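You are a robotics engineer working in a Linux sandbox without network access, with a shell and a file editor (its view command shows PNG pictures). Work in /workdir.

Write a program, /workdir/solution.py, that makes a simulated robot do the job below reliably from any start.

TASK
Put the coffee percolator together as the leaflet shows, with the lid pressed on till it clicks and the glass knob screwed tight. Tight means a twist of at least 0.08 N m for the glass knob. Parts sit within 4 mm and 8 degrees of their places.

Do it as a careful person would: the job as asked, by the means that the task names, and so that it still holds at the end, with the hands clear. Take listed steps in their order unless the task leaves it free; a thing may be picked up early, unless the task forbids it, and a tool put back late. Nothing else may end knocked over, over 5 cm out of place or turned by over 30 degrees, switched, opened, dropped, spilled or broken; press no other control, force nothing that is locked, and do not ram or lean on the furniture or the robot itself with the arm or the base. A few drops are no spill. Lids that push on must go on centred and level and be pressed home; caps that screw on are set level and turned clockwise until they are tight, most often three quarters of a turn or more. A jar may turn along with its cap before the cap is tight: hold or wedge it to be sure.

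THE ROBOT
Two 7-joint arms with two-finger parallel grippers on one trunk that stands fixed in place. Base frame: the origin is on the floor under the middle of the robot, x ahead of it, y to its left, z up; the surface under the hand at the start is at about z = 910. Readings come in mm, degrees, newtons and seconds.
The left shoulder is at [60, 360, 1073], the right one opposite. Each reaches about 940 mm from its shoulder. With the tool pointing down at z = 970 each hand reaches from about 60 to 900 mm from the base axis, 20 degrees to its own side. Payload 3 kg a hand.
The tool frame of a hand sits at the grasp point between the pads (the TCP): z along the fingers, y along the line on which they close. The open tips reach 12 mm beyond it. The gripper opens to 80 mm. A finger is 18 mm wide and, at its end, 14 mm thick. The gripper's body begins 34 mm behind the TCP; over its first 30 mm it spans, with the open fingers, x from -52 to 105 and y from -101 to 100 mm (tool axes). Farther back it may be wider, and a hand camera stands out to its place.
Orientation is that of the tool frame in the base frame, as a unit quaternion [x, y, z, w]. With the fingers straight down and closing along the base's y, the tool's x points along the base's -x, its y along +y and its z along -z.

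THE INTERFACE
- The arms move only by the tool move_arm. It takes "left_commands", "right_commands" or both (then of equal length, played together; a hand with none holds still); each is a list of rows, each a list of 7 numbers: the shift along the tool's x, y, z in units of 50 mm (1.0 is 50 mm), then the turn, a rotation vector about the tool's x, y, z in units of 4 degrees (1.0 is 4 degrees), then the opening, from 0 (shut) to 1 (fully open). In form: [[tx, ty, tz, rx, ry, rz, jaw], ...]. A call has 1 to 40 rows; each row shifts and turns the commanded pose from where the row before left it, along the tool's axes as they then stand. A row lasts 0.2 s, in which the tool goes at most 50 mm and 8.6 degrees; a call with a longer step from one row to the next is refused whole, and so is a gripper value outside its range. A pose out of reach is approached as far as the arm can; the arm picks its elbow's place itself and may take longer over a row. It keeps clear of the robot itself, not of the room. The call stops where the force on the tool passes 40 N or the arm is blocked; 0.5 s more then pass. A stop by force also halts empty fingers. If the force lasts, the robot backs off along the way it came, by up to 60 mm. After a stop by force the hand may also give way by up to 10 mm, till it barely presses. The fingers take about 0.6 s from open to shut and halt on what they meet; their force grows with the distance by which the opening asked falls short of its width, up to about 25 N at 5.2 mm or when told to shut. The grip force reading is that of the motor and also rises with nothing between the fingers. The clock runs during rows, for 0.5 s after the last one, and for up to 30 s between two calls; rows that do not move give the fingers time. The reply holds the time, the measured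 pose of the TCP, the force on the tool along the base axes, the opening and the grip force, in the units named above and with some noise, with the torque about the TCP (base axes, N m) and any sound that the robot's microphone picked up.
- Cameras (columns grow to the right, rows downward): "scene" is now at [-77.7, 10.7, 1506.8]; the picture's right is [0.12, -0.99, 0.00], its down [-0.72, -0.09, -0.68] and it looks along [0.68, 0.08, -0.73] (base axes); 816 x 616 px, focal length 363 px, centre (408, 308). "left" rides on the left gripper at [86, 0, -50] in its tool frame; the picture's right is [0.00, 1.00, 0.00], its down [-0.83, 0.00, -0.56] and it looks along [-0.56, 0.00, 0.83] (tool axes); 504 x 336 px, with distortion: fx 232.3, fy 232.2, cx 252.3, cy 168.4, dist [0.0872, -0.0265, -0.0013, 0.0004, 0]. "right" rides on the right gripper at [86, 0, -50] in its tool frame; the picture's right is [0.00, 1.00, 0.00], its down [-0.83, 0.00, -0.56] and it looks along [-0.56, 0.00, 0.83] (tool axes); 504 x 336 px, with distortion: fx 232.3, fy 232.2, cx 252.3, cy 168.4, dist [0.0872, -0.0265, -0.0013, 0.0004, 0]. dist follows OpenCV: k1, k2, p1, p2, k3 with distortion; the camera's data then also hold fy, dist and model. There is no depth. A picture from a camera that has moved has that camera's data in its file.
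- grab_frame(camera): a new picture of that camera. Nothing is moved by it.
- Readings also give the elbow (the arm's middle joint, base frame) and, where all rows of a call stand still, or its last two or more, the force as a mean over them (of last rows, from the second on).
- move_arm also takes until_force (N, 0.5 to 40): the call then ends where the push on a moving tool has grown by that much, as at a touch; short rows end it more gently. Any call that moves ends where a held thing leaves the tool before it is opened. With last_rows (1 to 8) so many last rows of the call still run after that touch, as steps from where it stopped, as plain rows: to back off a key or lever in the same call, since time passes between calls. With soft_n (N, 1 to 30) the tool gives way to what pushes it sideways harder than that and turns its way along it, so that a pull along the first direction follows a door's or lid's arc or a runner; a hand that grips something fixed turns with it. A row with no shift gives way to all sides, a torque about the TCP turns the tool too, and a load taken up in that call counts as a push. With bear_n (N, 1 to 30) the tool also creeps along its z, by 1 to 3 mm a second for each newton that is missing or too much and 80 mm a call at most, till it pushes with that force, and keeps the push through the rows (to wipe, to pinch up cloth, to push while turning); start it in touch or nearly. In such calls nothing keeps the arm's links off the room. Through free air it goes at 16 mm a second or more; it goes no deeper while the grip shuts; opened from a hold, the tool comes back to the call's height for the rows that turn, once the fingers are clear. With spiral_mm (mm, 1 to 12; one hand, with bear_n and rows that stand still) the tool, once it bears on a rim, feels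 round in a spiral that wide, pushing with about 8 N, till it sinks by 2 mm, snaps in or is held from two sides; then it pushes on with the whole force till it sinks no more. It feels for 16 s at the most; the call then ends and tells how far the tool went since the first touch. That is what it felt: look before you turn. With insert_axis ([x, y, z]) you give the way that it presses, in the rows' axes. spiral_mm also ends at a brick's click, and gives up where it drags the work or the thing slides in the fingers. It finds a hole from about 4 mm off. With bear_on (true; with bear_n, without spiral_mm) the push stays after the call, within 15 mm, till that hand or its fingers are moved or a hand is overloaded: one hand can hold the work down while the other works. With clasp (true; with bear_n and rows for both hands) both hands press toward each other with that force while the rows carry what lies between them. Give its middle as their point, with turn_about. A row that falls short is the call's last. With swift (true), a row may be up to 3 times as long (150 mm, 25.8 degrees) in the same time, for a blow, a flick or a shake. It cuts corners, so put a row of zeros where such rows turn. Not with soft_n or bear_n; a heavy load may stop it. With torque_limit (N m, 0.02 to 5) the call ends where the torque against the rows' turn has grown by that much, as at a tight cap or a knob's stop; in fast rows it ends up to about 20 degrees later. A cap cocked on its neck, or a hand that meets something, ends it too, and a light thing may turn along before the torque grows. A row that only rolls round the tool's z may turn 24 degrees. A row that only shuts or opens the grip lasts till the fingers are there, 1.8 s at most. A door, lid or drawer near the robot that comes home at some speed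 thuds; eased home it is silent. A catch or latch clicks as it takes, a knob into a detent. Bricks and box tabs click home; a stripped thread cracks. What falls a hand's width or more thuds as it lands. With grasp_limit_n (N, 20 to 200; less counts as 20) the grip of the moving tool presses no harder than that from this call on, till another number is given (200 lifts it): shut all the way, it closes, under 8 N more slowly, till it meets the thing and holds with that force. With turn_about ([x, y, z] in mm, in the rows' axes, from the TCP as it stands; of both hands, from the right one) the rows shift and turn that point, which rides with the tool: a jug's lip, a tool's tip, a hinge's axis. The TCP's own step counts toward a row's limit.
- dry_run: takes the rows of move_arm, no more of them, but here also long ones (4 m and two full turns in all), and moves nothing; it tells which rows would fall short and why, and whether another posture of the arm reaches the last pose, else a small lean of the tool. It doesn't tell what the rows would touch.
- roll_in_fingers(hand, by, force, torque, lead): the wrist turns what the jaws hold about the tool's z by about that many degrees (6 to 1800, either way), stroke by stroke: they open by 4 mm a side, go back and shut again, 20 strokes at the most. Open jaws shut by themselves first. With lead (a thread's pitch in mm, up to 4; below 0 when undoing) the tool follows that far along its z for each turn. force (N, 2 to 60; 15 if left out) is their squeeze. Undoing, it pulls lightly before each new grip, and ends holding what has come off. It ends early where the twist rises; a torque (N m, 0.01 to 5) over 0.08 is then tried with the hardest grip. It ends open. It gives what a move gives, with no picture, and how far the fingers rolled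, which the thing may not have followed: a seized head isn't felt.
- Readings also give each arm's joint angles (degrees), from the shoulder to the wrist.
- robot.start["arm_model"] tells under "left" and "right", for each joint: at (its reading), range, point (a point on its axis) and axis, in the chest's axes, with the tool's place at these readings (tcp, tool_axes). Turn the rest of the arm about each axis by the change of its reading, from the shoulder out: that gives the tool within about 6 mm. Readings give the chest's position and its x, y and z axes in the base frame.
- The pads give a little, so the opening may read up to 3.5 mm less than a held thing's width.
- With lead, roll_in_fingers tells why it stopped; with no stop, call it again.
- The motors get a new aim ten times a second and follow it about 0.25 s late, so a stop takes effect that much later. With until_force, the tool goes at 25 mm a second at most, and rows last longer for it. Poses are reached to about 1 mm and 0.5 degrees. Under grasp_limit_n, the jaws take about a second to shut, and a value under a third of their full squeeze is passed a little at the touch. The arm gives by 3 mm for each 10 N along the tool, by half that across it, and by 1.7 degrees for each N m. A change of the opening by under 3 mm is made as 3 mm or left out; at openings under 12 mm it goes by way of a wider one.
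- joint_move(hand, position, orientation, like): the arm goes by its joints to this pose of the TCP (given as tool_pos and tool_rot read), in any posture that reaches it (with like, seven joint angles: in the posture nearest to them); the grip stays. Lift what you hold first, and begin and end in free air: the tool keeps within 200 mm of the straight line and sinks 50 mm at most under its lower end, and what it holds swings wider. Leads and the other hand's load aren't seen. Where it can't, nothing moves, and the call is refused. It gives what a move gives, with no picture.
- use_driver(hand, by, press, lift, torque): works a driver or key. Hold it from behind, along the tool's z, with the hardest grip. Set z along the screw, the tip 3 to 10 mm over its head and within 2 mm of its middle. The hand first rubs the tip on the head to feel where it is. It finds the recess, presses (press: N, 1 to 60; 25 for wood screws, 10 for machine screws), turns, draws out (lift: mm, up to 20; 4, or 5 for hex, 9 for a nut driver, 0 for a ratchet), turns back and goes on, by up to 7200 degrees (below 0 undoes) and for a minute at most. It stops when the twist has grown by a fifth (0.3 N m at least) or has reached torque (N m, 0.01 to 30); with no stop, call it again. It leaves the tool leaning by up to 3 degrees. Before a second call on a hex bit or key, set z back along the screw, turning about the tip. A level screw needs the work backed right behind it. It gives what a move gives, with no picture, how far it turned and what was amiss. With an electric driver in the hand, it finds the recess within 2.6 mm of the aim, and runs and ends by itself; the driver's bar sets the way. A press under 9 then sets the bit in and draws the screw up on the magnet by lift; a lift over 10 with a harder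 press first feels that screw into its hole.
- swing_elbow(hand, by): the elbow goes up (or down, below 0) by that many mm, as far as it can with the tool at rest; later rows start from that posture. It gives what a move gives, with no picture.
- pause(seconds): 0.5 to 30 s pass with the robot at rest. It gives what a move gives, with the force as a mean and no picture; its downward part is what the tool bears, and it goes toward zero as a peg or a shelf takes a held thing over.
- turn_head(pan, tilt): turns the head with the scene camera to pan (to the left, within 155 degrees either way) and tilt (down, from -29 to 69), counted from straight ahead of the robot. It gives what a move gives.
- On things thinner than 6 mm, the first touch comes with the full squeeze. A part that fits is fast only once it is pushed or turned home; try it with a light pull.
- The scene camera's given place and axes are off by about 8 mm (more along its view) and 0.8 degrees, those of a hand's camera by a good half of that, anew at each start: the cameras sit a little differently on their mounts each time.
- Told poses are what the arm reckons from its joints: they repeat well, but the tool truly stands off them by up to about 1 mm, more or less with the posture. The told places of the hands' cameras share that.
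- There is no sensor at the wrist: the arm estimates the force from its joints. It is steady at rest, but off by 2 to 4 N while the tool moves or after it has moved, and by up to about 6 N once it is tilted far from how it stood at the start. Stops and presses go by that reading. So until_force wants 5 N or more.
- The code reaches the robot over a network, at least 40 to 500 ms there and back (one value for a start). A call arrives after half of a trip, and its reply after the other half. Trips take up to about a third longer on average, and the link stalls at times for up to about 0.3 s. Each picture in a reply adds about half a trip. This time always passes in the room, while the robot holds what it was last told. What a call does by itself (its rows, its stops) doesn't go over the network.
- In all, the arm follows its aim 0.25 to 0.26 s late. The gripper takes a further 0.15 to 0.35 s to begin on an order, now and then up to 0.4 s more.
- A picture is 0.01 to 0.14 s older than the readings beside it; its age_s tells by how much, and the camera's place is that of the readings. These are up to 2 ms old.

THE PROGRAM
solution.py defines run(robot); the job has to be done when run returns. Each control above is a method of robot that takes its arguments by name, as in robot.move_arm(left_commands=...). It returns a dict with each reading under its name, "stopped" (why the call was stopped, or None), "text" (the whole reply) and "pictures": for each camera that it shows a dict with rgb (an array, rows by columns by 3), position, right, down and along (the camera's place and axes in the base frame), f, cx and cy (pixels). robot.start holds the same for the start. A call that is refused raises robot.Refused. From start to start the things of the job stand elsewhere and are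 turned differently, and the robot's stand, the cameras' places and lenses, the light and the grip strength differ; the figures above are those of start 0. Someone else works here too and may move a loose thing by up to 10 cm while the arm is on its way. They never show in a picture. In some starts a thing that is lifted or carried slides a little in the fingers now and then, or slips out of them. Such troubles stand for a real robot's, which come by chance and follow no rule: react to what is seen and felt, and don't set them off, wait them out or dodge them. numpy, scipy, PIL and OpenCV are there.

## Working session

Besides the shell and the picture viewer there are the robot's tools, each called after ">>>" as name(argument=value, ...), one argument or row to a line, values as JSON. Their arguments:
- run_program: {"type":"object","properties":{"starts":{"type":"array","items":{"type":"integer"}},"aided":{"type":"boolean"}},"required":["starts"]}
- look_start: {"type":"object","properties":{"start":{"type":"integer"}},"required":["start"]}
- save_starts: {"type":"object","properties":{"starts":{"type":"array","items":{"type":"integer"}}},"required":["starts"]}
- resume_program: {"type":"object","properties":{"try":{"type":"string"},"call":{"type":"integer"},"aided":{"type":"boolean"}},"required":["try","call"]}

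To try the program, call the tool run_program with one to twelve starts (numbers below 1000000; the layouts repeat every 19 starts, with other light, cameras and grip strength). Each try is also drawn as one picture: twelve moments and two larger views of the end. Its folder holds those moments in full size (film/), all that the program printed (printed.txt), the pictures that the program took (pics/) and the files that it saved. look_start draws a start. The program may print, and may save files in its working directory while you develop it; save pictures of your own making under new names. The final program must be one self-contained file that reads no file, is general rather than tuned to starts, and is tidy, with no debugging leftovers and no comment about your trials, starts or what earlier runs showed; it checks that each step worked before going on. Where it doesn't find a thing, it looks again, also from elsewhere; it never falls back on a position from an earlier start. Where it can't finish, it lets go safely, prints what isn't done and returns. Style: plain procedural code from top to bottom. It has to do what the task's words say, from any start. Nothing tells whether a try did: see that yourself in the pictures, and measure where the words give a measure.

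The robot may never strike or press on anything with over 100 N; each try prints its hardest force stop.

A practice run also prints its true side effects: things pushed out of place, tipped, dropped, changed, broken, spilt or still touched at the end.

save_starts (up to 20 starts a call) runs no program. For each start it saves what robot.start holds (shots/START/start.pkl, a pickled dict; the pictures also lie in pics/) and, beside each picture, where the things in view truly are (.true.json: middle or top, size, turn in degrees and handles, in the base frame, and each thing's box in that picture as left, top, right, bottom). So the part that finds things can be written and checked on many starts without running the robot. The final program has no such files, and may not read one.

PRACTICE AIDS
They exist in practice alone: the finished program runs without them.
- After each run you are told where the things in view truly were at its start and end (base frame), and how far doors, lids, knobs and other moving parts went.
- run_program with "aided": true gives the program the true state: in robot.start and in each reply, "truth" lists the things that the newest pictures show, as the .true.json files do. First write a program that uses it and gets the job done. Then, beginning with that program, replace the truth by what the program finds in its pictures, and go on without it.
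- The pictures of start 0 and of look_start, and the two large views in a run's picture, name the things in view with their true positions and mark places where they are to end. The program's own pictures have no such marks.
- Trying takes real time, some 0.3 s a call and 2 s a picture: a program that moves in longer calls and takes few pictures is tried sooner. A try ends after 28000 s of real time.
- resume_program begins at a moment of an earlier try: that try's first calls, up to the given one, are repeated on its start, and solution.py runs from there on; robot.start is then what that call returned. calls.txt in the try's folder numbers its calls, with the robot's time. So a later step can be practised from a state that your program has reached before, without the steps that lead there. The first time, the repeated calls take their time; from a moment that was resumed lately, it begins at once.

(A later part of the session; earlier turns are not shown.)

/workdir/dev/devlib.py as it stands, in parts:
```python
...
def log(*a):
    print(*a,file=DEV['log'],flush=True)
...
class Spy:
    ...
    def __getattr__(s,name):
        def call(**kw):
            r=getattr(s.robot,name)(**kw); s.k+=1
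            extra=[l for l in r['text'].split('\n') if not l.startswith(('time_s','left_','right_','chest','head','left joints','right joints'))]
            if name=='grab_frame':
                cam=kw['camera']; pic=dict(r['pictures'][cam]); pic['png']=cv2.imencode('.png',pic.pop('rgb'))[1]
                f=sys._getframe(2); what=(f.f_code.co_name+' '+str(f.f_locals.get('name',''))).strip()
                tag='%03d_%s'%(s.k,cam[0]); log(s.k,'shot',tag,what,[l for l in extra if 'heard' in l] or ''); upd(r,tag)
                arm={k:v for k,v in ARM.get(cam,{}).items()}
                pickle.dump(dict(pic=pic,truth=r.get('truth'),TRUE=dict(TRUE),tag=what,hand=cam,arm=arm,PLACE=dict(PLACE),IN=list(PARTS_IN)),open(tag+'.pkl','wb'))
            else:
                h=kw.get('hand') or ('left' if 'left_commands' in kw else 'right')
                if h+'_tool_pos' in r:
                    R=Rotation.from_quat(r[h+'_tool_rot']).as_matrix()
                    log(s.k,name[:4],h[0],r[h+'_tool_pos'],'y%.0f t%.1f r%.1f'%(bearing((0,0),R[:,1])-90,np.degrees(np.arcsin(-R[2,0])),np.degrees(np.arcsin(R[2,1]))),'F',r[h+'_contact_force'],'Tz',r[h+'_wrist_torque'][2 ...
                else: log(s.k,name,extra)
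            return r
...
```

View /workdir/runs/026_start103/film.png

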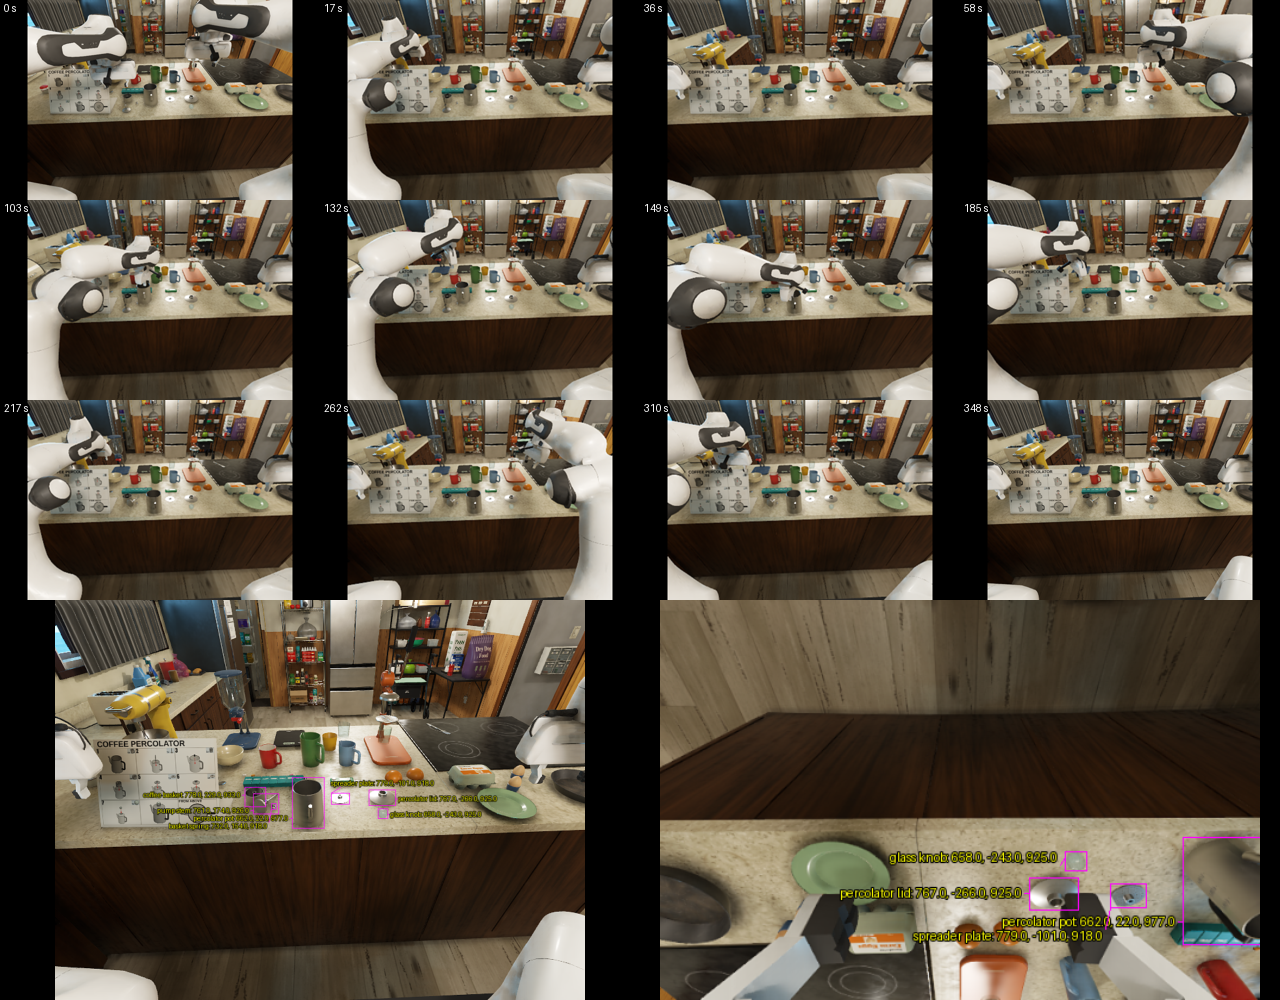

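>>> run_program(
  starts=[104,105,106,107,108,109],
  aided=true,
)

```text
start 104: the program ran to its end; ended at 430 s after 200 calls; force stops 0; side effects: none; picture: runs/027_start104/film.png
truly, at the start (base frame, mm): percolator pot middle [671.0, 87.0, 977.0], turned -77.0 degrees; pump stem middle [592.0, 244.0, 976.0], turned 180.0 degrees; basket spring middle [537.0, -74.0, 918.0], turned 162.0 degrees; coffee basket middle [523.0, 91.0, 933.0], turned 61.0 degrees; spreader plate middle [624.0, -90.0, 918.0], turned -100.0 degrees; percolator lid middle [659.0, -211.0, 925.0], turned -98.0 degrees; glass knob middle [565.0, -290.0, 925.0], turned 169.0 degrees; thursday lid of the morning pill organizer middle [795.0, 184.0, 936.0], turned to -0.0 degrees (shut 0.0, open 110.0); friday lid of the morning pill organizer middle [795.0, 148.0, 936.0], turned to -0.0 degrees (shut 0.0, open 110.0); wednesday lid of the morning pill organizer middle [795.0, 220.0, 936.0], turned to -0.0 degrees (shut 0.0, open 110.0); saturday lid of the morning pill organizer middle [795.0, 112.0, 936.0], turned to -0.0 degrees (shut 0.0, open 110.0); tuesday lid of the morning pill organizer middle [795.0, 256.0, 936.0], turned to -0.0 degrees (shut 0.0, open 110.0); monday lid of the morning pill organizer middle [795.0, 292.0, 936.0], turned to -0.0 degrees (shut 0.0, open 110.0); morning pill organizer middle [800.0, 220.0, 922.0], turned -90.0 degrees; sunday lid of the morning pill organizer middle [795.0, 328.0, 936.0], turned to -0.0 degrees (shut 0.0, open 110.0); orange half middle [815.0, -300.0, 928.0], turned -90.0 degrees
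truly, at the end (base frame, mm): percolator pot middle [668.0, 87.0, 977.0], turned -133.0 degrees; spreader plate middle [670.0, 90.0, 1033.0], turned 107.0 degrees; percolator lid middle [669.0, 88.0, 1054.0], turned -42.0 degrees; glass knob middle [669.0, 88.0, 1077.0], turned -130.0 degrees; percolator leaflet middle [639.0, 659.0, 1043.0], turned -96.0 degrees
truly, parts that move: thursday lid of the morning pill organizer turns from 0 (shut) to 110 (open) degrees: -0 at the start, -0 to -0 on the way, -0 at the end; friday lid of the morning pill organizer turns from 0 (shut) to 110 (open) degrees: -0 at the start, -0 to -0 on the way, -0 at the end; wednesday lid of the morning pill organizer turns from 0 (shut) to 110 (open) degrees: -0 at the start, -0 to -0 on the way, -0 at the end; saturday lid of the morning pill organizer turns from 0 (shut) to 110 (open) degrees: -0 at the start, -0 to -0 on the way, -0 at the end; tuesday lid of the morning pill organizer turns from 0 (shut) to 110 (open) degrees: -0 at the start, -0 to -0 on the way, -0 at the end; monday lid of the morning pill organizer turns from 0 (shut) to 110 (open) degrees: -0 at the start, -0 to -0 on the way, -0 at the end; sunday lid of the morning pill organizer turns from 0 (shut) to 110 (open) degrees: -0 at the start, -0 to -0 on the way, -0 at the end; thermometer button slides from 0 (shut) to 4 (open) mm: -0 at the start, -0 to -0 on the way, -0 at the end

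start 105: the program ran to its end; ended at 455 s after 201 calls; force stops 0; side effects: none; picture: runs/027_start105/film.png
truly, at the start (base frame, mm): percolator pot middle [621.0, 132.0, 977.0], turned 177.0 degrees; pump stem middle [570.0, 409.0, 976.0], turned 12.0 degrees; basket spring middle [730.0, -49.0, 918.0], turned -74.0 degrees; coffee basket middle [640.0, 280.0, 933.0], turned 37.0 degrees; spreader plate middle [563.0, 13.0, 918.0], turned 89.0 degrees; percolator lid middle [601.0, -249.0, 925.0], turned -164.0 degrees; glass knob middle [640.0, 0.0, 925.0], turned 149.0 degrees; wednesday lid of the morning pill organizer middle [795.0, 220.0, 936.0], turned to -0.0 degrees (shut 0.0, open 110.0); tuesday lid of the morning pill organizer middle [795.0, 256.0, 936.0], turned to -0.0 degrees (shut 0.0, open 110.0); thursday lid of the morning pill organizer middle [795.0, 184.0, 936.0], turned to -0.0 degrees (shut 0.0, open 110.0); monday lid of the morning pill organizer middle [795.0, 292.0, 936.0], turned to -0.0 degrees (shut 0.0, open 110.0); friday lid of the morning pill organizer middle [795.0, 148.0, 936.0], turned to -0.0 degrees (shut 0.0, open 110.0); sunday lid of the morning pill organizer middle [795.0, 328.0, 936.0], turned to -0.0 degrees (shut 0.0, open 110.0); morning pill organizer middle [800.0, 220.0, 922.0], turned -90.0 degrees; saturday lid of the morning pill organizer middle [795.0, 112.0, 936.0], turned to -0.0 degrees (shut 0.0, open 110.0); orange half middle [815.0, -300.0, 928.0], turned -90.0 degrees
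truly, at the end (base frame, mm): percolator pot middle [627.0, 132.0, 977.0], turned 116.0 degrees; spreader plate middle [629.0, 130.0, 1033.0], turned 123.0 degrees; percolator lid middle [628.0, 130.0, 1054.0], turned -106.0 degrees; glass knob middle [628.0, 130.0, 1077.0], turned 140.0 degrees
truly, parts that move: wednesday lid of the morning pill organizer turns from 0 (shut) to 110 (open) degrees: -0 at the start, -0 to -0 on the way, -0 at the end; tuesday lid of the morning pill organizer turns from 0 (shut) to 110 (open) degrees: -0 at the start, -0 to -0 on the way, -0 at the end; thursday lid of the morning pill organizer turns from 0 (shut) to 110 (open) degrees: -0 at the start, -0 to -0 on the way, -0 at the end; monday lid of the morning pill organizer turns from 0 (shut) to 110 (open) degrees: -0 at the start, -0 to -0 on the way, -0 at the end; friday lid of the morning pill organizer turns from 0 (shut) to 110 (open) degrees: -0 at the start, -0 to -0 on the way, -0 at the end; sunday lid of the morning pill organizer turns from 0 (shut) to 110 (open) degrees: -0 at the start, -0 to -0 on the way, -0 at the end; saturday lid of the morning pill organizer turns from 0 (shut) to 110 (open) degrees: -0 at the start, -0 to -0 on the way, -0 at the end; thermometer button slides from 0 (shut) to 4 (open) mm: -0 at the start, -0 to -0 on the way, -0 at the end

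start 106: the program ran to its end; ended at 462 s after 219 calls; force stops 1, the hardest at 40 N; side effects: none; picture: runs/027_start106/film.png
truly, at the start (base frame, mm): percolator pot middle [613.0, 135.0, 977.0], turned -178.0 degrees; pump stem middle [647.0, 434.0, 976.0], turned -65.0 degrees; basket spring middle [688.0, 236.0, 918.0], turned 11.0 degrees; coffee basket middle [590.0, 317.0, 933.0], turned 73.0 degrees; spreader plate middle [591.0, 11.0, 918.0], turned 90.0 degrees; percolator lid middle [635.0, -126.0, 925.0], turned -96.0 degrees; glass knob middle [539.0, -224.0, 925.0], turned 38.0 degrees; monday lid of the morning pill organizer middle [795.0, 342.0, 936.0], turned to -0.0 degrees (shut 0.0, open 110.0); tuesday lid of the morning pill organizer middle [795.0, 306.0, 936.0], turned to -0.0 degrees (shut 0.0, open 110.0); sunday lid of the morning pill organizer middle [795.0, 378.0, 936.0], turned to -0.0 degrees (shut 0.0, open 110.0); wednesday lid of the morning pill organizer middle [795.0, 270.0, 936.0], turned to -0.0 degrees (shut 0.0, open 110.0); thursday lid of the morning pill organizer middle [795.0, 234.0, 936.0], turned to -0.0 degrees (shut 0.0, open 110.0); probe thermometer middle [790.0, -75.0, 920.0], turned -90.0 degrees; morning pill organizer middle [800.0, 270.0, 922.0], turned -90.0 degrees; orange half middle [815.0, -250.0, 928.0], turned -90.0 degrees; friday lid of the morning pill organizer middle [795.0, 198.0, 936.0], turned to -0.0 degrees (shut 0.0, open 110.0)
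truly, at the end (base frame, mm): percolator pot middle [624.0, 136.0, 977.0], turned 93.0 degrees; spreader plate middle [623.0, 133.0, 1033.0], turned 113.0 degrees; percolator lid middle [623.0, 134.0, 1055.0], turned 136.0 degrees; glass knob middle [623.0, 134.0, 1078.0], turned -124.0 degrees; salad plate middle [595.0, -610.0, 921.0], turned -90.0 degrees
truly, parts that move: monday lid of the morning pill organizer turns from 0 (shut) to 110 (open) degrees: -0 at the start, -0 to -0 on the way, -0 at the end; tuesday lid of the morning pill organizer turns from 0 (shut) to 110 (open) degrees: -0 at the start, -0 to -0 on the way, -0 at the end; sunday lid of the morning pill organizer turns from 0 (shut) to 110 (open) degrees: -0 at the start, -0 to -0 on the way, -0 at the end; wednesday lid of the morning pill organizer turns from 0 (shut) to 110 (open) degrees: -0 at the start, -0 to -0 on the way, -0 at the end; thursday lid of the morning pill organizer turns from 0 (shut) to 110 (open) degrees: -0 at the start, -0 to -0 on the way, -0 at the end; friday lid of the morning pill organizer turns from 0 (shut) to 110 (open) degrees: -0 at the start, -0 to -0 on the way, -0 at the end; thermometer button slides from 0 (shut) to 4 (open) mm: -0 at the start, -0 to -0 on the way, -0 at the end; saturday lid of the morning pill organizer turns from 0 (shut) to 110 (open) degrees: -0 at the start, -0 to -0 on the way, -0 at the end

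start 107: the program ran to its end; ended at 569 s after 247 calls; force stops 1, the hardest at 40 N; side effects: none; picture: runs/027_start107/film.png
truly, at the start (base frame, mm): percolator pot middle [774.0, 118.0, 977.0], turned -90.0 degrees; pump stem middle [763.0, 329.0, 976.0], turned 45.0 degrees; basket spring middle [788.0, 251.0, 918.0], turned 54.0 degrees; coffee basket middle [689.0, 438.0, 933.0], turned -1.0 degrees; spreader plate middle [645.0, 169.0, 918.0], turned -120.0 degrees; percolator lid middle [783.0, -64.0, 925.0], turned -85.0 degrees; glass knob middle [702.0, -188.0, 925.0], turned 80.0 degrees; orange half middle [915.0, -250.0, 928.0], turned -90.0 degrees; probe thermometer middle [890.0, -75.0, 920.0], turned -90.0 degrees; thermometer button middle [890.0, 14.0, 933.0], slid to -0.0 (shut 0.0, open 4.0); orange half middle [930.0, -350.0, 928.0], turned -90.0 degrees
truly, at the end (base frame, mm): percolator pot middle [661.0, -8.0, 977.0], turned -162.0 degrees; pump stem middle [662.0, -8.0, 980.0], turned -150.0 degrees; coffee basket middle [662.0, -9.0, 1002.0], turned 39.0 degrees; spreader plate middle [662.0, -9.0, 1033.0], turned 36.0 degrees; percolator lid middle [663.0, -8.0, 1054.0], turned -117.0 degrees; glass knob middle [663.0, -8.0, 1077.0], turned 119.0 degrees
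truly, parts that move: thermometer button slides from 0 (shut) to 4 (open) mm: -0 at the start, -0 to -0 on the way, -0 at the end; saturday lid of the morning pill organizer turns from 0 (shut) to 110 (open) degrees: -0 at the start, -0 to -0 on the way, -0 at the end; friday lid of the morning pill organizer turns from 0 (shut) to 110 (open) degrees: -0 at the start, -0 to -0 on the way, -0 at the end; thursday lid of the morning pill organizer turns from 0 (shut) to 110 (open) degrees: -0 at the start, -0 to -0 on the way, -0 at the end; wednesday lid of the morning pill organizer turns from 0 (shut) to 110 (open) degrees: -0 at the start, -0 to -0 on the way, -0 at the end; tuesday lid of the morning pill organizer turns from 0 (shut) to 110 (open) degrees: -0 at the start, -0 to -0 on the way, -0 at the end; sunday lid of the morning pill organizer turns from 0 (shut) to 110 (open) degrees: -0 at the start, -0 to -0 on the way, -0 at the end; monday lid of the morning pill organizer turns from 0 (shut) to 110 (open) degrees: -0 at the start, -0 to -0 on the way, -0 at the end

start 108: the program ran to its end; ended at 196 s after 83 calls; force stops 0; side effects: none; picture: runs/027_start108/film.png
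truly, at the start (base frame, mm): percolator pot middle [637.0, 219.0, 977.0], turned -84.0 degrees; pump stem middle [661.0, 385.0, 976.0], turned 28.0 degrees; basket spring middle [531.0, 295.0, 918.0], turned -144.0 degrees; coffee basket middle [544.0, 430.0, 933.0], turned -124.0 degrees; spreader plate middle [573.0, 2.0, 918.0], turned 177.0 degrees; percolator lid middle [552.0, -124.0, 925.0], turned -43.0 degrees; glass knob middle [517.0, 81.0, 925.0], turned 20.0 degrees; tuesday lid of the morning pill organizer middle [745.0, 356.0, 936.0], turned to -0.0 degrees (shut 0.0, open 110.0); wednesday lid of the morning pill organizer middle [745.0, 320.0, 936.0], turned to -0.0 degrees (shut 0.0, open 110.0); monday lid of the morning pill organizer middle [745.0, 392.0, 936.0], turned to -0.0 degrees (shut 0.0, open 110.0); thursday lid of the morning pill organizer middle [745.0, 284.0, 936.0], turned to -0.0 degrees (shut 0.0, open 110.0); sunday lid of the morning pill organizer middle [745.0, 428.0, 936.0], turned to -0.0 degrees (shut 0.0, open 110.0); friday lid of the morning pill organizer middle [745.0, 248.0, 936.0], turned to -0.0 degrees (shut 0.0, open 110.0); morning pill organizer middle [750.0, 320.0, 922.0], turned -90.0 degrees; saturday lid of the morning pill organizer middle [745.0, 212.0, 936.0], turned to -0.0 degrees (shut 0.0, open 110.0); thermometer button middle [740.0, 64.0, 933.0], slid to -0.0 (shut 0.0, open 4.0)
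truly, at the end (base frame, mm): percolator pot middle [637.0, 219.0, 977.0], turned -84.0 degrees; pump stem middle [762.0, 396.0, 950.0], turned -41.0 degrees; basket spring middle [531.0, 295.0, 918.0], turned -144.0 degrees; coffee basket middle [544.0, 430.0, 933.0], turned -124.0 degrees; spreader plate middle [573.0, 2.0, 918.0], turned 177.0 degrees; percolator lid middle [552.0, -124.0, 925.0], turned -43.0 degrees; glass knob middle [517.0, 81.0, 925.0], turned 20.0 degrees; salad plate middle [545.0, -560.0, 921.0], turned -90.0 degrees
truly, parts that move: tuesday lid of the morning pill organizer turns from 0 (shut) to 110 (open) degrees: -0 at the start, -0 to -0 on the way, -0 at the end; wednesday lid of the morning pill organizer turns from 0 (shut) to 110 (open) degrees: -0 at the start, -0 to -0 on the way, -0 at the end; monday lid of the morning pill organizer turns from 0 (shut) to 110 (open) degrees: -0 at the start, -0 to -0 on the way, -0 at the end; thursday lid of the morning pill organizer turns from 0 (shut) to 110 (open) degrees: -0 at the start, -0 to -0 on the way, -0 at the end; sunday lid of the morning pill organizer turns from 0 (shut) to 110 (open) degrees: -0 at the start, -0 to -0 on the way, -0 at the end; friday lid of the morning pill organizer turns from 0 (shut) to 110 (open) degrees: -0 at the start, -0 to -0 on the way, -0 at the end; saturday lid of the morning pill organizer turns from 0 (shut) to 110 (open) degrees: -0 at the start, -0 to -0 on the way, -0 at the end; thermometer button slides from 0 (shut) to 4 (open) mm: -0 at the start, -0 to -0 on the way, -0 at the end
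Not done: no hand gets at the stem

start 109: the program ran to its end; ended at 294 s after 116 calls; force stops 0; side effects: none; picture: runs/027_start109/film.png
truly, at the start (base frame, mm): percolator pot middle [792.0, -80.0, 977.0], turned -95.0 degrees; pump stem middle [677.0, 337.0, 976.0], turned -132.0 degrees; basket spring middle [700.0, 7.0, 918.0], turned 104.0 degrees; coffee basket middle [665.0, 195.0, 933.0], turned 42.0 degrees; spreader plate middle [668.0, -118.0, 918.0], turned -73.0 degrees; percolator lid middle [755.0, -303.0, 925.0], turned -13.0 degrees; glass knob middle [692.0, 104.0, 925.0], turned -175.0 degrees
truly, at the end (base frame, mm): percolator pot middle [792.0, -80.0, 977.0], turned -95.0 degrees; pump stem middle [750.0, 420.0, 928.0], turned 16.0 degrees; basket spring middle [700.0, 7.0, 918.0], turned 104.0 degrees; coffee basket middle [665.0, 195.0, 933.0], turned 42.0 degrees; spreader plate middle [668.0, -118.0, 918.0], turned -73.0 degrees; percolator lid middle [755.0, -303.0, 925.0], turned -13.0 degrees; glass knob middle [692.0, 104.0, 925.0], turned -175.0 degrees
truly, parts that move: wednesday lid of the morning pill organizer turns from 0 (shut) to 110 (open) degrees: -0 at the start, -0 to -0 on the way, -0 at the end; thursday lid of the morning pill organizer turns from 0 (shut) to 110 (open) degrees: -0 at the start, -0 to -0 on the way, -0 at the end; tuesday lid of the morning pill organizer turns from 0 (shut) to 110 (open) degrees: -0 at the start, -0 to -0 on the way, -0 at the end; friday lid of the morning pill organizer turns from 0 (shut) to 110 (open) degrees: -0 at the start, -0 to -0 on the way, -0 at the end; monday lid of the morning pill organizer turns from 0 (shut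) to 110 (open) degrees: -0 at the start, -0 to -0 on the way, -0 at the end; saturday lid of the morning pill organizer turns from 0 (shut) to 110 (open) degrees: -0 at the start, -0 to -0 on the way, -0 at the end; sunday lid of the morning pill organizer turns from 0 (shut) to 110 (open) degrees: -0 at the start, -0 to -0 on the way, -0 at the end; mixer head turns from 0 (shut) to 50 (open) degrees: -0 at the start, -0 to -0 on the way, -0 at the end
Not done: the stem is nowhere to be seen standing on the counter
```

```bash
cd /workdir; for s in 104 105 106 107; do echo "== $s"; grep -h "^twist\|^latched\|LOST\|thud\|pop\|40 N\|passed\|BIG\|blocked" runs/027_start$s/log.txt | sed 's/ Tz [-0-9.]*//; s/\.0\b//g; s/\(twist.*\.[0-9][0-9]\)[0-9]*/\1/' | cut -c1-200 | tr '\n' ';'; echo; done; for s in 108 109; do echo "== $s"; grep -v "truth.*\(leaflet\|spring\|basket\|plate\|lid\|knob\)" runs/027_start$s/log.txt | sed -n '/^grasp stem/,/LOST/p' | sed 's/ Tz [-0-9.]*//; s/\.0\b//g' | cut -c1-170 | tail -12; done
```

```text
== 104
latched True;twist 132 22 0.03;twist 132 22 0.06;twist 132 22 0.18;twist 36 22 0.28;
== 105
latched True;twist 132 22 0.06;twist 132 22 0.07;twist 132 22 0.22;twist 36 22 0.26;
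== 106
122 move l [635, -125.3, 940.6] y-100 t0.1 r-0.1 F [0, 1, 1.7] w 37.8 t 274.3  ['stops so far: 1, the hardest at 40 N', 'stopped in row 1 (left hand): the force on the tool passed its limit at 40 N (t;123 move l [635, -125.3, 940.5] y-100 t0.1 r-0.1 F [0, 0.9, 0.6] w 53.6 t 275.9  ['stops so far: 1, the hardest at 40 N'];124 move l [635.1, -125.2, 1010.2] y-100 t0.1 r-0.1 F [0.2, -1.3, 1.2] w 53.6 t 277.6  ['stops so far: 1, the hardest at 40 N'];125 move l [635.2, -125.2, 1010.2] y-100 t0.1 r-0.1 F [0.1, -1.2, 1.1] w 53.6 t 280.1  ['stops so far: 1, the hardest at 40 N'];126 move l [634.8, -125.5, 1090.9] y-145 t0.1 r0.1 F [0.3, -1.1, 1] w 53.6 t 283.1  ['stops so far: 1, the hardest at 40 N'];128 move l [634.3, -126.1, 995.7] y-145 t0 r0.1 F [0.6, 0.9, 2] w 53.6 t 285.4  ['stops so far: 1, the hardest at 40 N'];130 move l [634.9, -125.4, 969.7] y-145 t0.1 r0.1 F [-2.2, -1.5, 2.1] w 53.6 t 286.8  ['stops so far: 1, the hardest at 40 N'];131 move l [634.7, -125, 940.4] y-146 t0 r0.1 F [1.8, -0.1, 1.3] w 53.6 t 288.8 {'until_force': 8} ['stops so far: 1, the hardest at 40 N'];132 move l [634.6, -125, 940.9] y-146 t0 r0.1 F [1.2, -0.7, 2.8] w 32.5 t 290.4  ['stops so far: 1, the hardest at 40 N'];133 move l [634.6, -125.6, 964.8] y-146 t0.1 r0.1 F [0.4, 0.7, 0.5] w 32.5 t 291.9  ['stops so far: 1, the hardest at 40 N'];134 move l [577.5, 128.8, 1219.6] y-172 t-0 r0 F [-0.4, 0.4, 2] w 32.5 t 295.7  ['stops so far: 1, the hardest at 40 N'];136 move l [613.3, 134.6, 1085.3] y-172 t-0.1 r0 F [-0.6, -1.5, 0.7] w 32.5 t 298.9  ['stops so far: 1, the hardest at 40 N'];138 move l [613.4, 135.2, 1070.2] y-172 t-0.1 r0 F [1.5, -2, 4.2] w 32.5 t 301.4 {'until_force': 6} ['stops so far: 1, the hardest at 40 N'];140 move l [613.5, 135.4, 1069.2] y-172 t-0.1 r0 F [0, -3.2, 3.4] w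 53.6 t 303.2  ['heard: snap', 'stops so far: 1, the hardest at 40 N'];141 move l [613.4, 134.7, 1115.1] y-172 t-0.1 r0 F [0.8, -0.6, -0.7] w 53.6 t 304.7  ['stops so far: 1, the hardest at 40 N'];142 move l [588.8, 131.1, 1143.6] y-172 t-0.1 r0 F [-1, 0.5, 1] w 53.6 t 306.1  ['stops so far: 1, the hardest at 40 N'];144 move l [588.9, 131.1, 1143.6] y-172 t-0.1 r0 F [-0.8, 0, 1.2] w 43.4 t 308.2  ['stops so far: 1, the hardest at 40 N'];145 move l [613.4, 134.5, 1142.1] y-82 t-0.3 r0 F [-2, 0.5, 2.1] w 43.4 t 312.2  ['stops so far: 1, the hardest at 40 N'];147 move l [613.3, 134.9, 1086.6] y-82 t-0.3 r0 F [-0.5, 1, 1.3] w 43.4 t 314.6  ['stops so far: 1, the hardest at 40 N'];148 move l [613.7, 135.2, 1068.9] y-82 t0.2 r-0 F [-1.6, 0, 1.6] w 43.7 t 317.6 {'until_force': 6} ['stops so far: 1, the hardest at 40 N', "stopped in row 12 (left hand): the force on the tool change;149 move l [613.9, 134.7, 1137.9] y-82 t-0.2 r0.1 F [0.9, 1.2, 0.2] w 43.4 t 319.5  ['stops so far: 1, the hardest at 40 N'];latched True;150 move l [613.9, 134.7, 1137.8] y-82 t-0.2 r0.1 F [0.8, 1.1, 0.2] w 53.6 t 321.1  ['stops so far: 1, the hardest at 40 N'];151 move l [539, -223.9, 1079.9] y-111 t-0.1 r-0.1 F [0.3, 1.7, 1.4] w 53.6 t 324.6  ['stops so far: 1, the hardest at 40 N'];153 move l [538.6, -224.6, 985.1] y-111 t0 r-0.2 F [0.5, -1.4, 0.9] w 53.6 t 326.8  ['stops so far: 1, the hardest at 40 N'];155 move l [538.8, -224.4, 959.7] y-111 t0 r-0.2 F [-1.6, -1.1, 1.4] w 53.6 t 328.1  ['stops so far: 1, the hardest at 40 N'];156 move l [539.2, -224.6, 930] y-111 t0 r-0.2 F [1.3, -0.6, 3.2] w 53.6 t 330.2 {'until_force': 8} ['stops so far: 1, the hardest at 40 N'];157 move l [539.3, -224.7, 930.1] y-111 t0 r-0.2 F [1.5, -0.6, 3.2] w 32.9 t 332  ['stops so far: 1, the hardest at 40 N'];158 move l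 [539.2, -224.8, 955] y-111 t0 r-0.2 F [-0.1, -2.1, 0.6] w 32.9 t 333.6  ['stops so far: 1, the hardest at 40 N'];159 move l [587.7, 131.6, 1148.4] y-172 t-0.3 r0 F [0.4, -1.1, 1.2] w 32.9 t 337.9  ['stops so far: 1, the hardest at 40 N'];161 move l [612.9, 134.6, 1098.6] y-173 t-0.2 r0 F [-0.9, -0.7, 0.7] w 32.9 t 340.1  ['stops so far: 1, the hardest at 40 N'];163 move l [613.1, 134.3, 1086.6] y-172 t0 r0.1 F [1, -0.1, -0.6] w 32.9 t 342.1 {'until_force': 6} ['stops so far: 1, the hardest at 40 N'];165 move l [613, 134.2, 1086.6] y-172 t0 r0.1 F [0.7, -0.7, 0.1] w 53.9 t 344  ['stops so far: 1, the hardest at 40 N'];166 move l [612.7, 134.8, 1132.2] y-172 t0 r0.1 F [-0.9, -0.1, 0.7] w 53.9 t 345.4  ['stops so far: 1, the hardest at 40 N'];167 move l [588.1, 130.6, 1143.9] y-172 t0 r0.1 F [1.4, -0.4, 0.3] w 53.9 t 346.9  ['stops so far: 1, the hardest at 40 N'];169 move l [588.2, 130.6, 1143.9] y-172 t0 r0.1 F [1.3, -0.7, 0.3] w 43.7 t 348.9  ['stops so far: 1, the hardest at 40 N'];170 move l [614.1, 133.3, 1142.2] y-16 t0.1 r0 F [0.7, 0.2, 3] w 43.7 t 354.9  ['stops so far: 1, the hardest at 40 N'];172 move l [614.8, 134.9, 1116.7] y-16 t-0 r0 F [-0.5, -1.4, 2.7] w 43.7 t 356.4  ['stops so far: 1, the hardest at 40 N'];173 move l [614.6, 134.5, 1087.1] y-16 t0.1 r0 F [-0.7, 0.2, 3] w 43.7 t 358.4 {'until_force': 8} ['stops so far: 1, the hardest at 40 N'];174 move l [614.7, 134.7, 1087.1] y-16 t0.1 r0 F [-0.4, 0.1, 2.7] w 32.9 t 360.1  ['stops so far: 1, the hardest at 40 N'];175 move l [614.4, 134.4, 1085] y-148 t-0.2 r0.1 F [-3.9, 3.1, 20.1] w 32.9 t 366.7 {'bear_n': 22} ['stops so far: 1, the hardest at 40 N'];176 move l [614.2, 134.6, 1085] y-148 t-0.2 r0.1 F [-0.1, 0.2, 2.1] w 43.7 t 369.3  ['stops so far: 1, the hardest at 40 N'];177 move l [614.2, 134.6, 1085]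 y-148 t-0.2 r0.1 F [-0.2, 0.2, 2.1] w 43.7 t 370.5  ['stops so far: 1, the hardest at 40 N'];178 move l [614.8, 134.6, 1136.3] y-148 t-0.2 r0.1 F [0.6, -0.5, 1.2] w 43.7 t 372.1  ['stops so far: 1, the hardest at 40 N'];twist 132 22 0.00;179 move l [614.8, 134.7, 1136.2] y-148 t-0.2 r0.1 F [0.8, -0.4, 1.1] w 43.7 t 373.4  ['stops so far: 1, the hardest at 40 N'];180 move l [615.1, 134.7, 1142.5] y-16 t-0.3 r-0 F [-0.9, -1.7, -0.1] w 43.7 t 378.8  ['stops so far: 1, the hardest at 40 N'];182 move l [615.3, 135.1, 1116.9] y-16 t-0.3 r-0 F [-0.5, -1.7, 0.7] w 43.7 t 380.3  ['stops so far: 1, the hardest at 40 N'];183 move l [615.3, 135.1, 1087.2] y-16 t-0.3 r-0 F [-0.9, -1.8, 1.3] w 43.7 t 382.3 {'until_force': 8} ['stops so far: 1, the hardest at 40 N'];184 move l [615.2, 134.8, 1087.3] y-16 t-0.3 r-0 F [-0.9, -1.8, 1.4] w 32.5 t 384  ['stops so far: 1, the hardest at 40 N'];185 move l [614.7, 134.6, 1085.3] y-148 t0 r0.1 F [-2.7, 1.6, 21.2] w 32.5 t 390.6 {'bear_n': 22} ['stops so far: 1, the hardest at 40 N'];186 move l [615.5, 134.8, 1085.1] y-148 t-0 r0 F [0.4, -0.9, 1] w 43.4 t 393.1  ['stops so far: 1, the hardest at 40 N'];187 move l [615.5, 134.8, 1085.1] y-148 t-0 r0 F [0.4, -0.7, 1.1] w 43.4 t 394.4  ['stops so far: 1, the hardest at 40 N'];188 move l [614.9, 135, 1135.9] y-148 t0 r0.1 F [-3, -0.5, 0.3] w 43.4 t 396  ['stops so far: 1, the hardest at 40 N'];twist 132 22 0.16;189 move l [614.9, 134.9, 1135.7] y-148 t0.1 r0.1 F [-3, -0.4, 0.2] w 43.4 t 397.3  ['stops so far: 1, the hardest at 40 N'];190 move l [615.1, 135.2, 1142] y-64 t-0.2 r0 F [-0.2, 0.3, 0.1] w 43.4 t 401.1  ['stops so far: 1, the hardest at 40 N'];192 move l [616.6, 134.2, 1117.4] y-64 t-0.3 r-0 F [-0.2, -0.5, 0.9] w 43.4 t 402.5  ['stops so far: 1, the hardest at 40 N'];193 move l [615.7, 134.3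, 1086.7] y-64 t-0.3 r-0 F [0.1, -2.4, 1] w 43.4 t 404.8 {'until_force': 8} ['stops so far: 1, the hardest at 40 N'];194 move l [616, 134.6, 1086.7] y-64 t-0.3 r-0 F [0.7, -2.5, 1] w 32.9 t 406.8  ['stops so far: 1, the hardest at 40 N'];195 move l [615.9, 134.2, 1086.2] y-100 t-0.1 r0.1 F [-3.1, 2, 22] w 32.9 t 410.3 {'bear_n': 22} ['stops so far: 1, the hardest at 40 N'];196 move l [615.8, 134.3, 1086.3] y-100 t-0.2 r-0 F [0.4, -0.2, 1.3] w 43.7 t 412.7  ['stops so far: 1, the hardest at 40 N'];197 move l [615.8, 134.3, 1086.3] y-100 t-0.2 r-0 F [0.5, -0.2, 1.2] w 43.7 t 414  ['stops so far: 1, the hardest at 40 N'];198 move l [616.6, 134.6, 1137.6] y-100 t0.1 r-0.4 F [-1.1, -2.1, -0.3] w 43.7 t 415.6  ['stops so far: 1, the hardest at 40 N'];twist 36 22 -0.05;199 move l [616.7, 134.6, 1137.6] y-100 t0.1 r-0.4 F [-1, -2, -0.4] w 43.7 t 416.9  ['stops so far: 1, the hardest at 40 N'];200 move l [616.8, 134.9, 1142.1] y-16 t0.2 r0.1 F [-0.5, 0.1, 1.9] w 43.7 t 420.7  ['stops so far: 1, the hardest at 40 N'];202 move l [616.6, 135.3, 1117.4] y-16 t0.2 r0.1 F [-1.2, 1.3, 2.4] w 43.7 t 422.3  ['stops so far: 1, the hardest at 40 N'];203 move l [616.8, 135.5, 1086.7] y-16 t0.2 r0.1 F [-1.4, 0.4, 1.5] w 43.7 t 424.5 {'until_force': 8} ['stops so far: 1, the hardest at 40 N'];204 move l [616.9, 135.2, 1086.8] y-16 t-0.2 r-0 F [-1.1, -0.4, 1] w 32.5 t 426.7  ['stops so far: 1, the hardest at 40 N'];205 move l [617.6, 134.3, 1083.5] y-148 t-0.5 r0.3 F [-2.4, -0.5, 21.5] w 32.5 t 433.3 {'bear_n': 22} ['stops so far: 1, the hardest at 40 N'];206 move l [618.1, 134.8, 1083.5] y-148 t-0.5 r0.3 F [-1.4, -0.8, -0.3] w 43.7 t 435.8  ['stops so far: 1, the hardest at 40 N'];207 move l [618.1, 134.8, 1083.5] y-148 t-0.5 r0.3 F [-1.5, -0.8, -0.4] w 43.7 t 437  ['stops so far: 1, the hardest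 at 40 N'];208 move l [617.2, 135.3, 1133.5] y-148 t-0.3 r-0.3 F [1.1, -1.5, -0.7] w 43.7 t 438.7  ['stops so far: 1, the hardest at 40 N'];twist 132 22 0.22;209 move l [617.2, 135.3, 1133.3] y-148 t-0.3 r-0.3 F [1.1, -1.4, -0.6] w 43.7 t 439.9  ['stops so far: 1, the hardest at 40 N'];210 move l [617.4, 135.6, 1141.3] y-64 t-0.1 r-0.3 F [-0.8, -1.2, 0.9] w 43.7 t 443.8  ['stops so far: 1, the hardest at 40 N'];212 move l [620, 135.2, 1117.1] y-64 t-0.1 r-0.3 F [-1.8, -0.1, 2.4] w 43.7 t 445.2  ['stops so far: 1, the hardest at 40 N'];213 move l [619.9, 134.9, 1087] y-64 t-0.1 r-0.3 F [-0.2, -0.2, 3.2] w 43.7 t 447.2 {'until_force': 8} ['stops so far: 1, the hardest at 40 N'];214 move l [619.7, 134.9, 1087] y-64 t-0.1 r-0.2 F [-1.3, -0.5, 3.1] w 32.5 t 448.9  ['stops so far: 1, the hardest at 40 N'];215 move l [621.3, 133.9, 1086.4] y-100 t0 r0.4 F [-1.7, -1.1, 22.5] w 32.9 t 452.3 {'bear_n': 22} ['stops so far: 1, the hardest at 40 N'];216 move l [621.7, 134.2, 1086.6] y-100 t0 r0.4 F [-0.4, -1.5, 0.6] w 43.7 t 454.4  ['stops so far: 1, the hardest at 40 N'];217 move l [621.7, 134.2, 1086.7] y-100 t0 r0.4 F [-0.2, -1.5, 0.5] w 43.7 t 455.7  ['stops so far: 1, the hardest at 40 N'];218 move l [619.9, 134.8, 1135.2] y-100 t0 r-0.5 F [0.6, -0.3, 0.5] w 43.7 t 457.3  ['stops so far: 1, the hardest at 40 N'];twist 36 22 0.17;219 move l [339.4, 468.7, 1260.3] y0 t0.1 r-0.1 F [2.3, -2.5, 2.8] w 43.7 t 461.9  ['stops so far: 1, the hardest at 40 N'];
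== 107
spot spring 0.36 [785.6 250.9 910.4] err -2.4 -0.1 BIG;spot spring 0.27 [785.8 251.2 910.4] err -2.2 0.2 BIG;LOST basket;latched True;203 move r [654, -10.5, 1085.8] y57 t0.5 r-0.3 F [-4, -0.3, 1.8] w 32.4 t 471.5 {'bear_n': 22} ['stops so far: 1, the hardest at 40 N', 'stopped in row 22 (right hand): the force on the tool passed it;204 move r [655.2, -10.3, 1086.1] y57 t0.5 r-0.3 F [-2.5, -0.6, -0.3] w 44.6 t 473.2  ['stops so far: 1, the hardest at 40 N'];205 move r [655.2, -10.3, 1086.1] y57 t0.5 r-0.3 F [-2.4, -0.4, -0.1] w 44.6 t 474.6  ['stops so far: 1, the hardest at 40 N'];206 move r [654.4, -10.6, 1145.6] y57 t0.3 r0.1 F [0.7, -0.5, -0.3] w 44.6 t 476.4  ['stops so far: 1, the hardest at 40 N'];twist 132 22 0.02;207 move r [654.4, -10.6, 1145.5] y57 t0.3 r0.1 F [0.7, -0.4, -0.3] w 44.6 t 477.8  ['stops so far: 1, the hardest at 40 N'];208 move r [654.9, -10.6, 1143.3] y-204 t0.1 r0.1 F [-0.6, 0.2, -0.4] w 44.6 t 482.3  ['stops so far: 1, the hardest at 40 N'];210 move r [656.1, -10.3, 1118.1] y-204 t0.1 r0.2 F [-1.7, 0.1, 0.2] w 44.6 t 484.1  ['stops so far: 1, the hardest at 40 N'];211 move r [656.1, -10.6, 1088.1] y-204 t0.1 r0.1 F [0.4, -1.3, 0.1] w 44.6 t 486.3 {'until_force': 8} ['stops so far: 1, the hardest at 40 N'];212 move r [656.2, -10.4, 1088.3] y-204 t0.1 r0.2 F [0.8, -0.7, 0.2] w 32.7 t 488.7  ['stops so far: 1, the hardest at 40 N'];213 move r [655.2, -9.4, 1086.9] y25 t0.6 r0.1 F [-6.1, 1.1, 21.4] w 32.7 t 495.5 {'bear_n': 22} ['stops so far: 1, the hardest at 40 N'];214 move r [655.9, -9.3, 1086.7] y25 t0.6 r-0 F [-0.9, -0.4, -1.1] w 43.5 t 497.7  ['stops so far: 1, the hardest at 40 N'];215 move r [655.9, -9.3, 1086.7] y25 t0.6 r-0 F [-1, -0.1, -1.2] w 43.5 t 499.1  ['stops so far: 1, the hardest at 40 N'];216 move r [656.6, -10.5, 1134.3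] y24 t0.2 r0.2 F [-0.8, -0.5, -0.9] w 43.5 t 500.9  ['stops so far: 1, the hardest at 40 N'];twist 132 22 -0.02;217 move r [656.6, -10.4, 1134.2] y24 t0.2 r0.2 F [-0.9, -0.2, -0.8] w 43.5 t 502.2  ['stops so far: 1, the hardest at 40 N'];218 move r [656.5, -10.2, 1144] y-204 t-0.2 r0.1 F [-0.5, 0, 0.8] w 43.5 t 507.8  ['stops so far: 1, the hardest at 40 N'];220 move r [658.3, -9.1, 1118.6] y-204 t-0.1 r0.1 F [-1.5, -0.4, 1.2] w 43.5 t 509.6  ['stops so far: 1, the hardest at 40 N'];221 move r [658.5, -9.3, 1088.7] y-204 t-0.1 r0.1 F [0.4, -0.1, 0.3] w 43.5 t 512 {'until_force': 8} ['stops so far: 1, the hardest at 40 N'];222 move r [658.5, -9.2, 1088.8] y-204 t-0.1 r0.1 F [0.9, 0.7, 0.5] w 32.4 t 513.7  ['stops so far: 1, the hardest at 40 N'];223 move r [657.7, -8, 1086.7] y25 t0.2 r-0 F [-3.3, 0.9, 21.4] w 32.4 t 520.5 {'bear_n': 22} ['stops so far: 1, the hardest at 40 N'];224 move r [658.6, -7.9, 1087.1] y25 t0.4 r-0.1 F [0.7, -0.6, -1] w 44.3 t 522.5  ['stops so far: 1, the hardest at 40 N'];225 move r [658.6, -7.9, 1087.1] y25 t0.4 r-0.1 F [0.7, -0.3, -1] w 44.3 t 523.9  ['stops so far: 1, the hardest at 40 N'];226 move r [658.6, -8.8, 1133.4] y24 t-0.1 r0.1 F [-1.7, -1, -0.2] w 44.3 t 525.6  ['stops so far: 1, the hardest at 40 N'];twist 132 22 0.09;227 move r [658.6, -8.7, 1133.3] y24 t-0.1 r0.1 F [-1.9, -1.1, -0.3] w 44.3 t 527  ['stops so far: 1, the hardest at 40 N'];228 move r [657.7, -9.3, 1143.3] y-252 t-0.1 r-0.2 F [-0.9, 0.2, 0.1] w 44.3 t 531  ['stops so far: 1, the hardest at 40 N'];230 move r [660.2, -9, 1118.7] y-251 t-0.4 r0.1 F [0.3, -1.3, -0.3] w 44.3 t 532.8  ['stops so far: 1, the hardest at 40 N'];231 move r [660, -9, 1088.3] y-251 t-0.4 r0.1 F [-1.5, -0.3, 0.6] w 44.3 t 535.2 {'until_force': 8} ['stops so far: 1, the hardest at 40 N'];232 move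 r [660, -9, 1088.6] y-251 t0.1 r0.1 F [0.3, 1.7, -0.3] w 32.4 t 536.9  ['stops so far: 1, the hardest at 40 N'];233 move r [661.2, -9.5, 1088.7] y73 t0.4 r-0.3 F [-1.2, -0.9, 21.9] w 32.4 t 540.5 {'bear_n': 22} ['stops so far: 1, the hardest at 40 N'];234 move r [661.4, -9.5, 1088.7] y73 t0.4 r-0.3 F [-0.4, 0.2, 2.1] w 44.3 t 542.5  ['stops so far: 1, the hardest at 40 N'];235 move r [661.4, -9.5, 1088.7] y73 t0.4 r-0.3 F [-0.2, 0, 2] w 44.3 t 543.9  ['stops so far: 1, the hardest at 40 N'];236 move r [660.4, -8.8, 1136.6] y72 t-0.3 r0 F [-1.1, 0.9, -0.7] w 44.3 t 545.6  ['stops so far: 1, the hardest at 40 N'];twist 36 22 0.29;237 move r [660.4, -8.7, 1136.5] y72 t-0.3 r0 F [-0.9, 1, -0.6] w 44.3 t 547  ['stops so far: 1, the hardest at 40 N'];238 move r [660.4, -8.5, 1143.3] y-252 t0.1 r0.1 F [-1.5, -1.1, -0.7] w 44.3 t 549.6  ['stops so far: 1, the hardest at 40 N'];240 move r [661.9, -9, 1118.2] y-252 t0.1 r0.1 F [-1.3, -1, -1] w 44.3 t 551.3  ['stops so far: 1, the hardest at 40 N'];241 move r [662.2, -9, 1088.1] y-252 t0.1 r0.1 F [-0.5, 0.1, 3.1] w 44.3 t 553.5 {'until_force': 8} ['stops so far: 1, the hardest at 40 N'];242 move r [662.3, -9.1, 1088.3] y-252 t0.1 r0.1 F [0.2, 0, 3] w 32.7 t 555.3  ['stops so far: 1, the hardest at 40 N'];243 move r [662.5, -8.7, 1088] y73 t0.6 r-0.5 F [-1.5, -2, 21.7] w 32.7 t 558.9 {'bear_n': 22} ['stops so far: 1, the hardest at 40 N'];244 move r [662.6, -8.7, 1088.2] y73 t0.6 r-0.5 F [-1.6, -0.6, 0.1] w 43.7 t 561  ['stops so far: 1, the hardest at 40 N'];245 move r [662.6, -8.7, 1088.1] y73 t0.6 r-0.5 F [-1.7, -0.7, -0.2] w 43.7 t 562.4  ['stops so far: 1, the hardest at 40 N'];246 move r [663, -8.8, 1134.5] y72 t0.1 r0.7 F [-0.3, -0.8, 0.6] w 43.7 t 564.2  ['stops so far: 1, the hardest at 40 N'];twist 36 22 0.32;247 move r [339.7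, -470.7, 1259.1] y0 t0.1 r0.2 F [-0.8, -1.3, -0.2] w 43.7 t 568.8  ['stops so far: 1, the hardest at 40 N'];
== 108
spot stem 0.53 [660.9 385.5 910.8] err -0.1 0.5
40 move l [661.1, 385.6, 1060.9] y-73 t-0.1 r-0.1 F [0.6, 0.7, 0.2] w 30.1 t 111.2  
41 move l [661.2, 385.7, 1030.8] y-73 t-0.1 r-0.1 F [1.1, -0.7, -0.2] w 30.1 t 113.6 {'until_force': 8} 
42 move l [661, 385.8, 1031] y-73 t-0.1 r0.3 F [1.7, -0.6, 0.1] w 7.8 t 115.3  
43 move l [660.8, 385.8, 1055.6] y-73 t-0.1 r0.3 F [-0.1, -0.1, -0.5] w 7.8 t 116.8  
44 move l [647.4, 346.4, 1231.1] y-93 t-0.1 r0.2 F [0.7, 0.1, -0.5] w 0 t 119.1  ['heard: thud', 'stopped in row 9 (left hand): the held thing left the tool; the commande
45 shot 045_l put_in stem 
   truth 045_l stem [761, 396, 951, 79, -42] [903, 998]
spot pot 0.39 [637.  222.4 910.8] err 0.2 1.1
LOST stem
grasp stem 351 left [ 758.5  557.5 1030.8  -44.2    0. ] True
END False {'pot': [637, 219, 977, 0, -84], 'stem': [762, 396, 950, 80, -41], 'spring': [531, 295, 918, 0, -144], 'basket': [544, 430, 933, 0, -124], 'plate': [573, 2, 918
== 109
107 shot 107_r survey 
108 move r [850, -73.4, 1219.5] y-165 t-35.1 r-0 F [0.2, -0.6, -0.8] w 80 t 276.2  
109 shot 109_r survey 
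110 move r [714, -44.3, 1219.8] y-175 t-10.2 r0.1 F [1, 0.8, -0.6] w 80 t 278.5  
111 shot 111_r survey 
112 move r [674.2, -175.4, 1219.8] y10 t4.7 r0.1 F [0.7, -0.1, 0] w 80 t 285.5  
113 shot 113_r survey 
114 move r [714.1, -245, 1219.6] y-80 t-15 r-0.1 F [0.9, 0.8, 1.2] w 80 t 289.9  
115 shot 115_r survey 
116 move r [339.5, -469.5, 1260.3] y-0 t-0.2 r0.2 F [0.9, 0, 0.3] w 80 t 294.1  
found 264 {'pot': ([792, -77], 0.84), 'lid': ([755, -302], 0.79), 'basket': ([665, 196], 0.8), 'plate': ([668, -118], 0.78), 'stem': ([618, 619], 0.32), 'knob': ([692, 10
END False {'pot': [792, -80, 977, 0, -95], 'stem': [750, 420, 928, 100, 16], 'spring': [700, 7, 918, 0, 104], 'basket': [665, 195, 933, 0, 42], 'plate': [668, -118, 918, 
```

```bash
cd /workdir && sed -i "s/'left joints','right joints'))\]/'left joints','right joints','stops so far'))]/" dev/devlib.py && cat > tools/lg.sh <<'EOF'
# lg.sh run from to [truth-names]
awk -v a=$2 -v b=$3 '/^[0-9]+ /{n=$1} n>=a&&n<=b' /workdir/runs/$1/log.txt | grep -v "truth.* \(${4:-leaflet}\) " | sed "s/'stops so far[^']*',\? \?//; s/ Tz [-0-9.]*//; s/\.0\b//g; s/\[\]//; s/stopped in row/STOP/; s/ r-\?[0-9.]* F/ F/; s/ move / /" | cut -c1-${W:-150}
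EOF
n=$(grep -B8 "LOST basket" runs/027_start107/log.txt | grep -o "^[0-9]*" | tail -1); sh tools/lg.sh 027_start107 $((n-4)) $((n+3)) 'leaflet\|stem\|spring\|pot'; echo; W=260 sh tools/lg.sh 027_start107 203 203; echo; W=200 sh tools/lg.sh 027_start106 119 122; echo; sh tools/lg.sh 027_start109 36 52 'leaflet\|pot' | grep -A2 -B2 thud;  grep "truth.*\(knob\| pot\| lid\)" runs/027_start106/log.txt | tail -13 | awk '{printf "%s %s %s; ", $2,$3,$8}'
```

```text
103 l [688.3, 438.1, 951.8] y67 t-0.1 F [0.3, 0.4, 1.6] w 13.5 t 264.7  
104 l [688.3, 438.2, 976.5] y67 t-0.1 F [-0.5, 0.2, 0] w 0 t 266.1  ['STOP 4 (left hand): the held thing left the tool; the commanded pose is now the 
105 l [610.9, 48.3, 1135.5] y-150 t0.2 F [1.1, 0.8, 1.1] w 0 t 274.9  
106 l [599.2, -9.3, 1135.2] y-182 t0.2 F [-0.3, 1.5, 0.1] w 0 t 277  
107 shot 107_l put_in basket 
spot pot 0.33 [652.5 -10.9 910.4] err -1.5 -0.1
tip 0.55 [ 0.2 -1.2  0. ] err -1.2 -0.1
LOST basket
108 shot 108_l fit_part basket 
109 l [599.2, -9.3, 1135.4] y-182 t0.2 F [-0.3, 1.4, 0.1] w 60.2 t 280  
110 l [598.8, -9.2, 1205.1] y-182 t0.2 F [0.3, 0.8, 2] w 60.2 t 281.8  

203 r [654, -10.5, 1085.8] y57 t0.5 F [-4, -0.3, 1.8] w 32.4 t 471.5 {'bear_n': 22} ['STOP 22 (right hand): the force on the tool passed its limit at 40 N (the readings are from after the stop); the commanded pose is now the measured one']

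119 shot 119_l come_over lid 
spot lid 0.54 [ 635.5 -125.4  909.2] err 0.5 0.6
120 l [634.9, -125.2, 970.2] y-101 t0.2 F [-0.3, -0.3, 2] w 54.2 t 270.9  
121 l [635.1, -125.3, 939.9] y-100 t-0 F [-1.6, -0.2, 1.1] w 54.2 t 273.1 {'until_force': 8} 
122 l [635, -125.3, 940.6] y-100 t0.1 F [0, 1, 1.7] w 37.8 t 274.3  ['STOP 1 (left hand): the force on the tool passed its limit at 40 N (the readings are from after the stop); the commanded pose is n

164_l pot -177.0]; 164_l lid -124.0]; 164_l knob -24.0]; 168_l pot -177.0]; 181_l knob -157.0]; 191_l pot -178.0]; 191_l lid -124.0]; 191_l knob 71.0]; 201_l pot -178.0]; 201_l knob 35.0]; 211_l pot 125.0]; 211_l lid 172.0]; 211_l knob -89.0]; 
```

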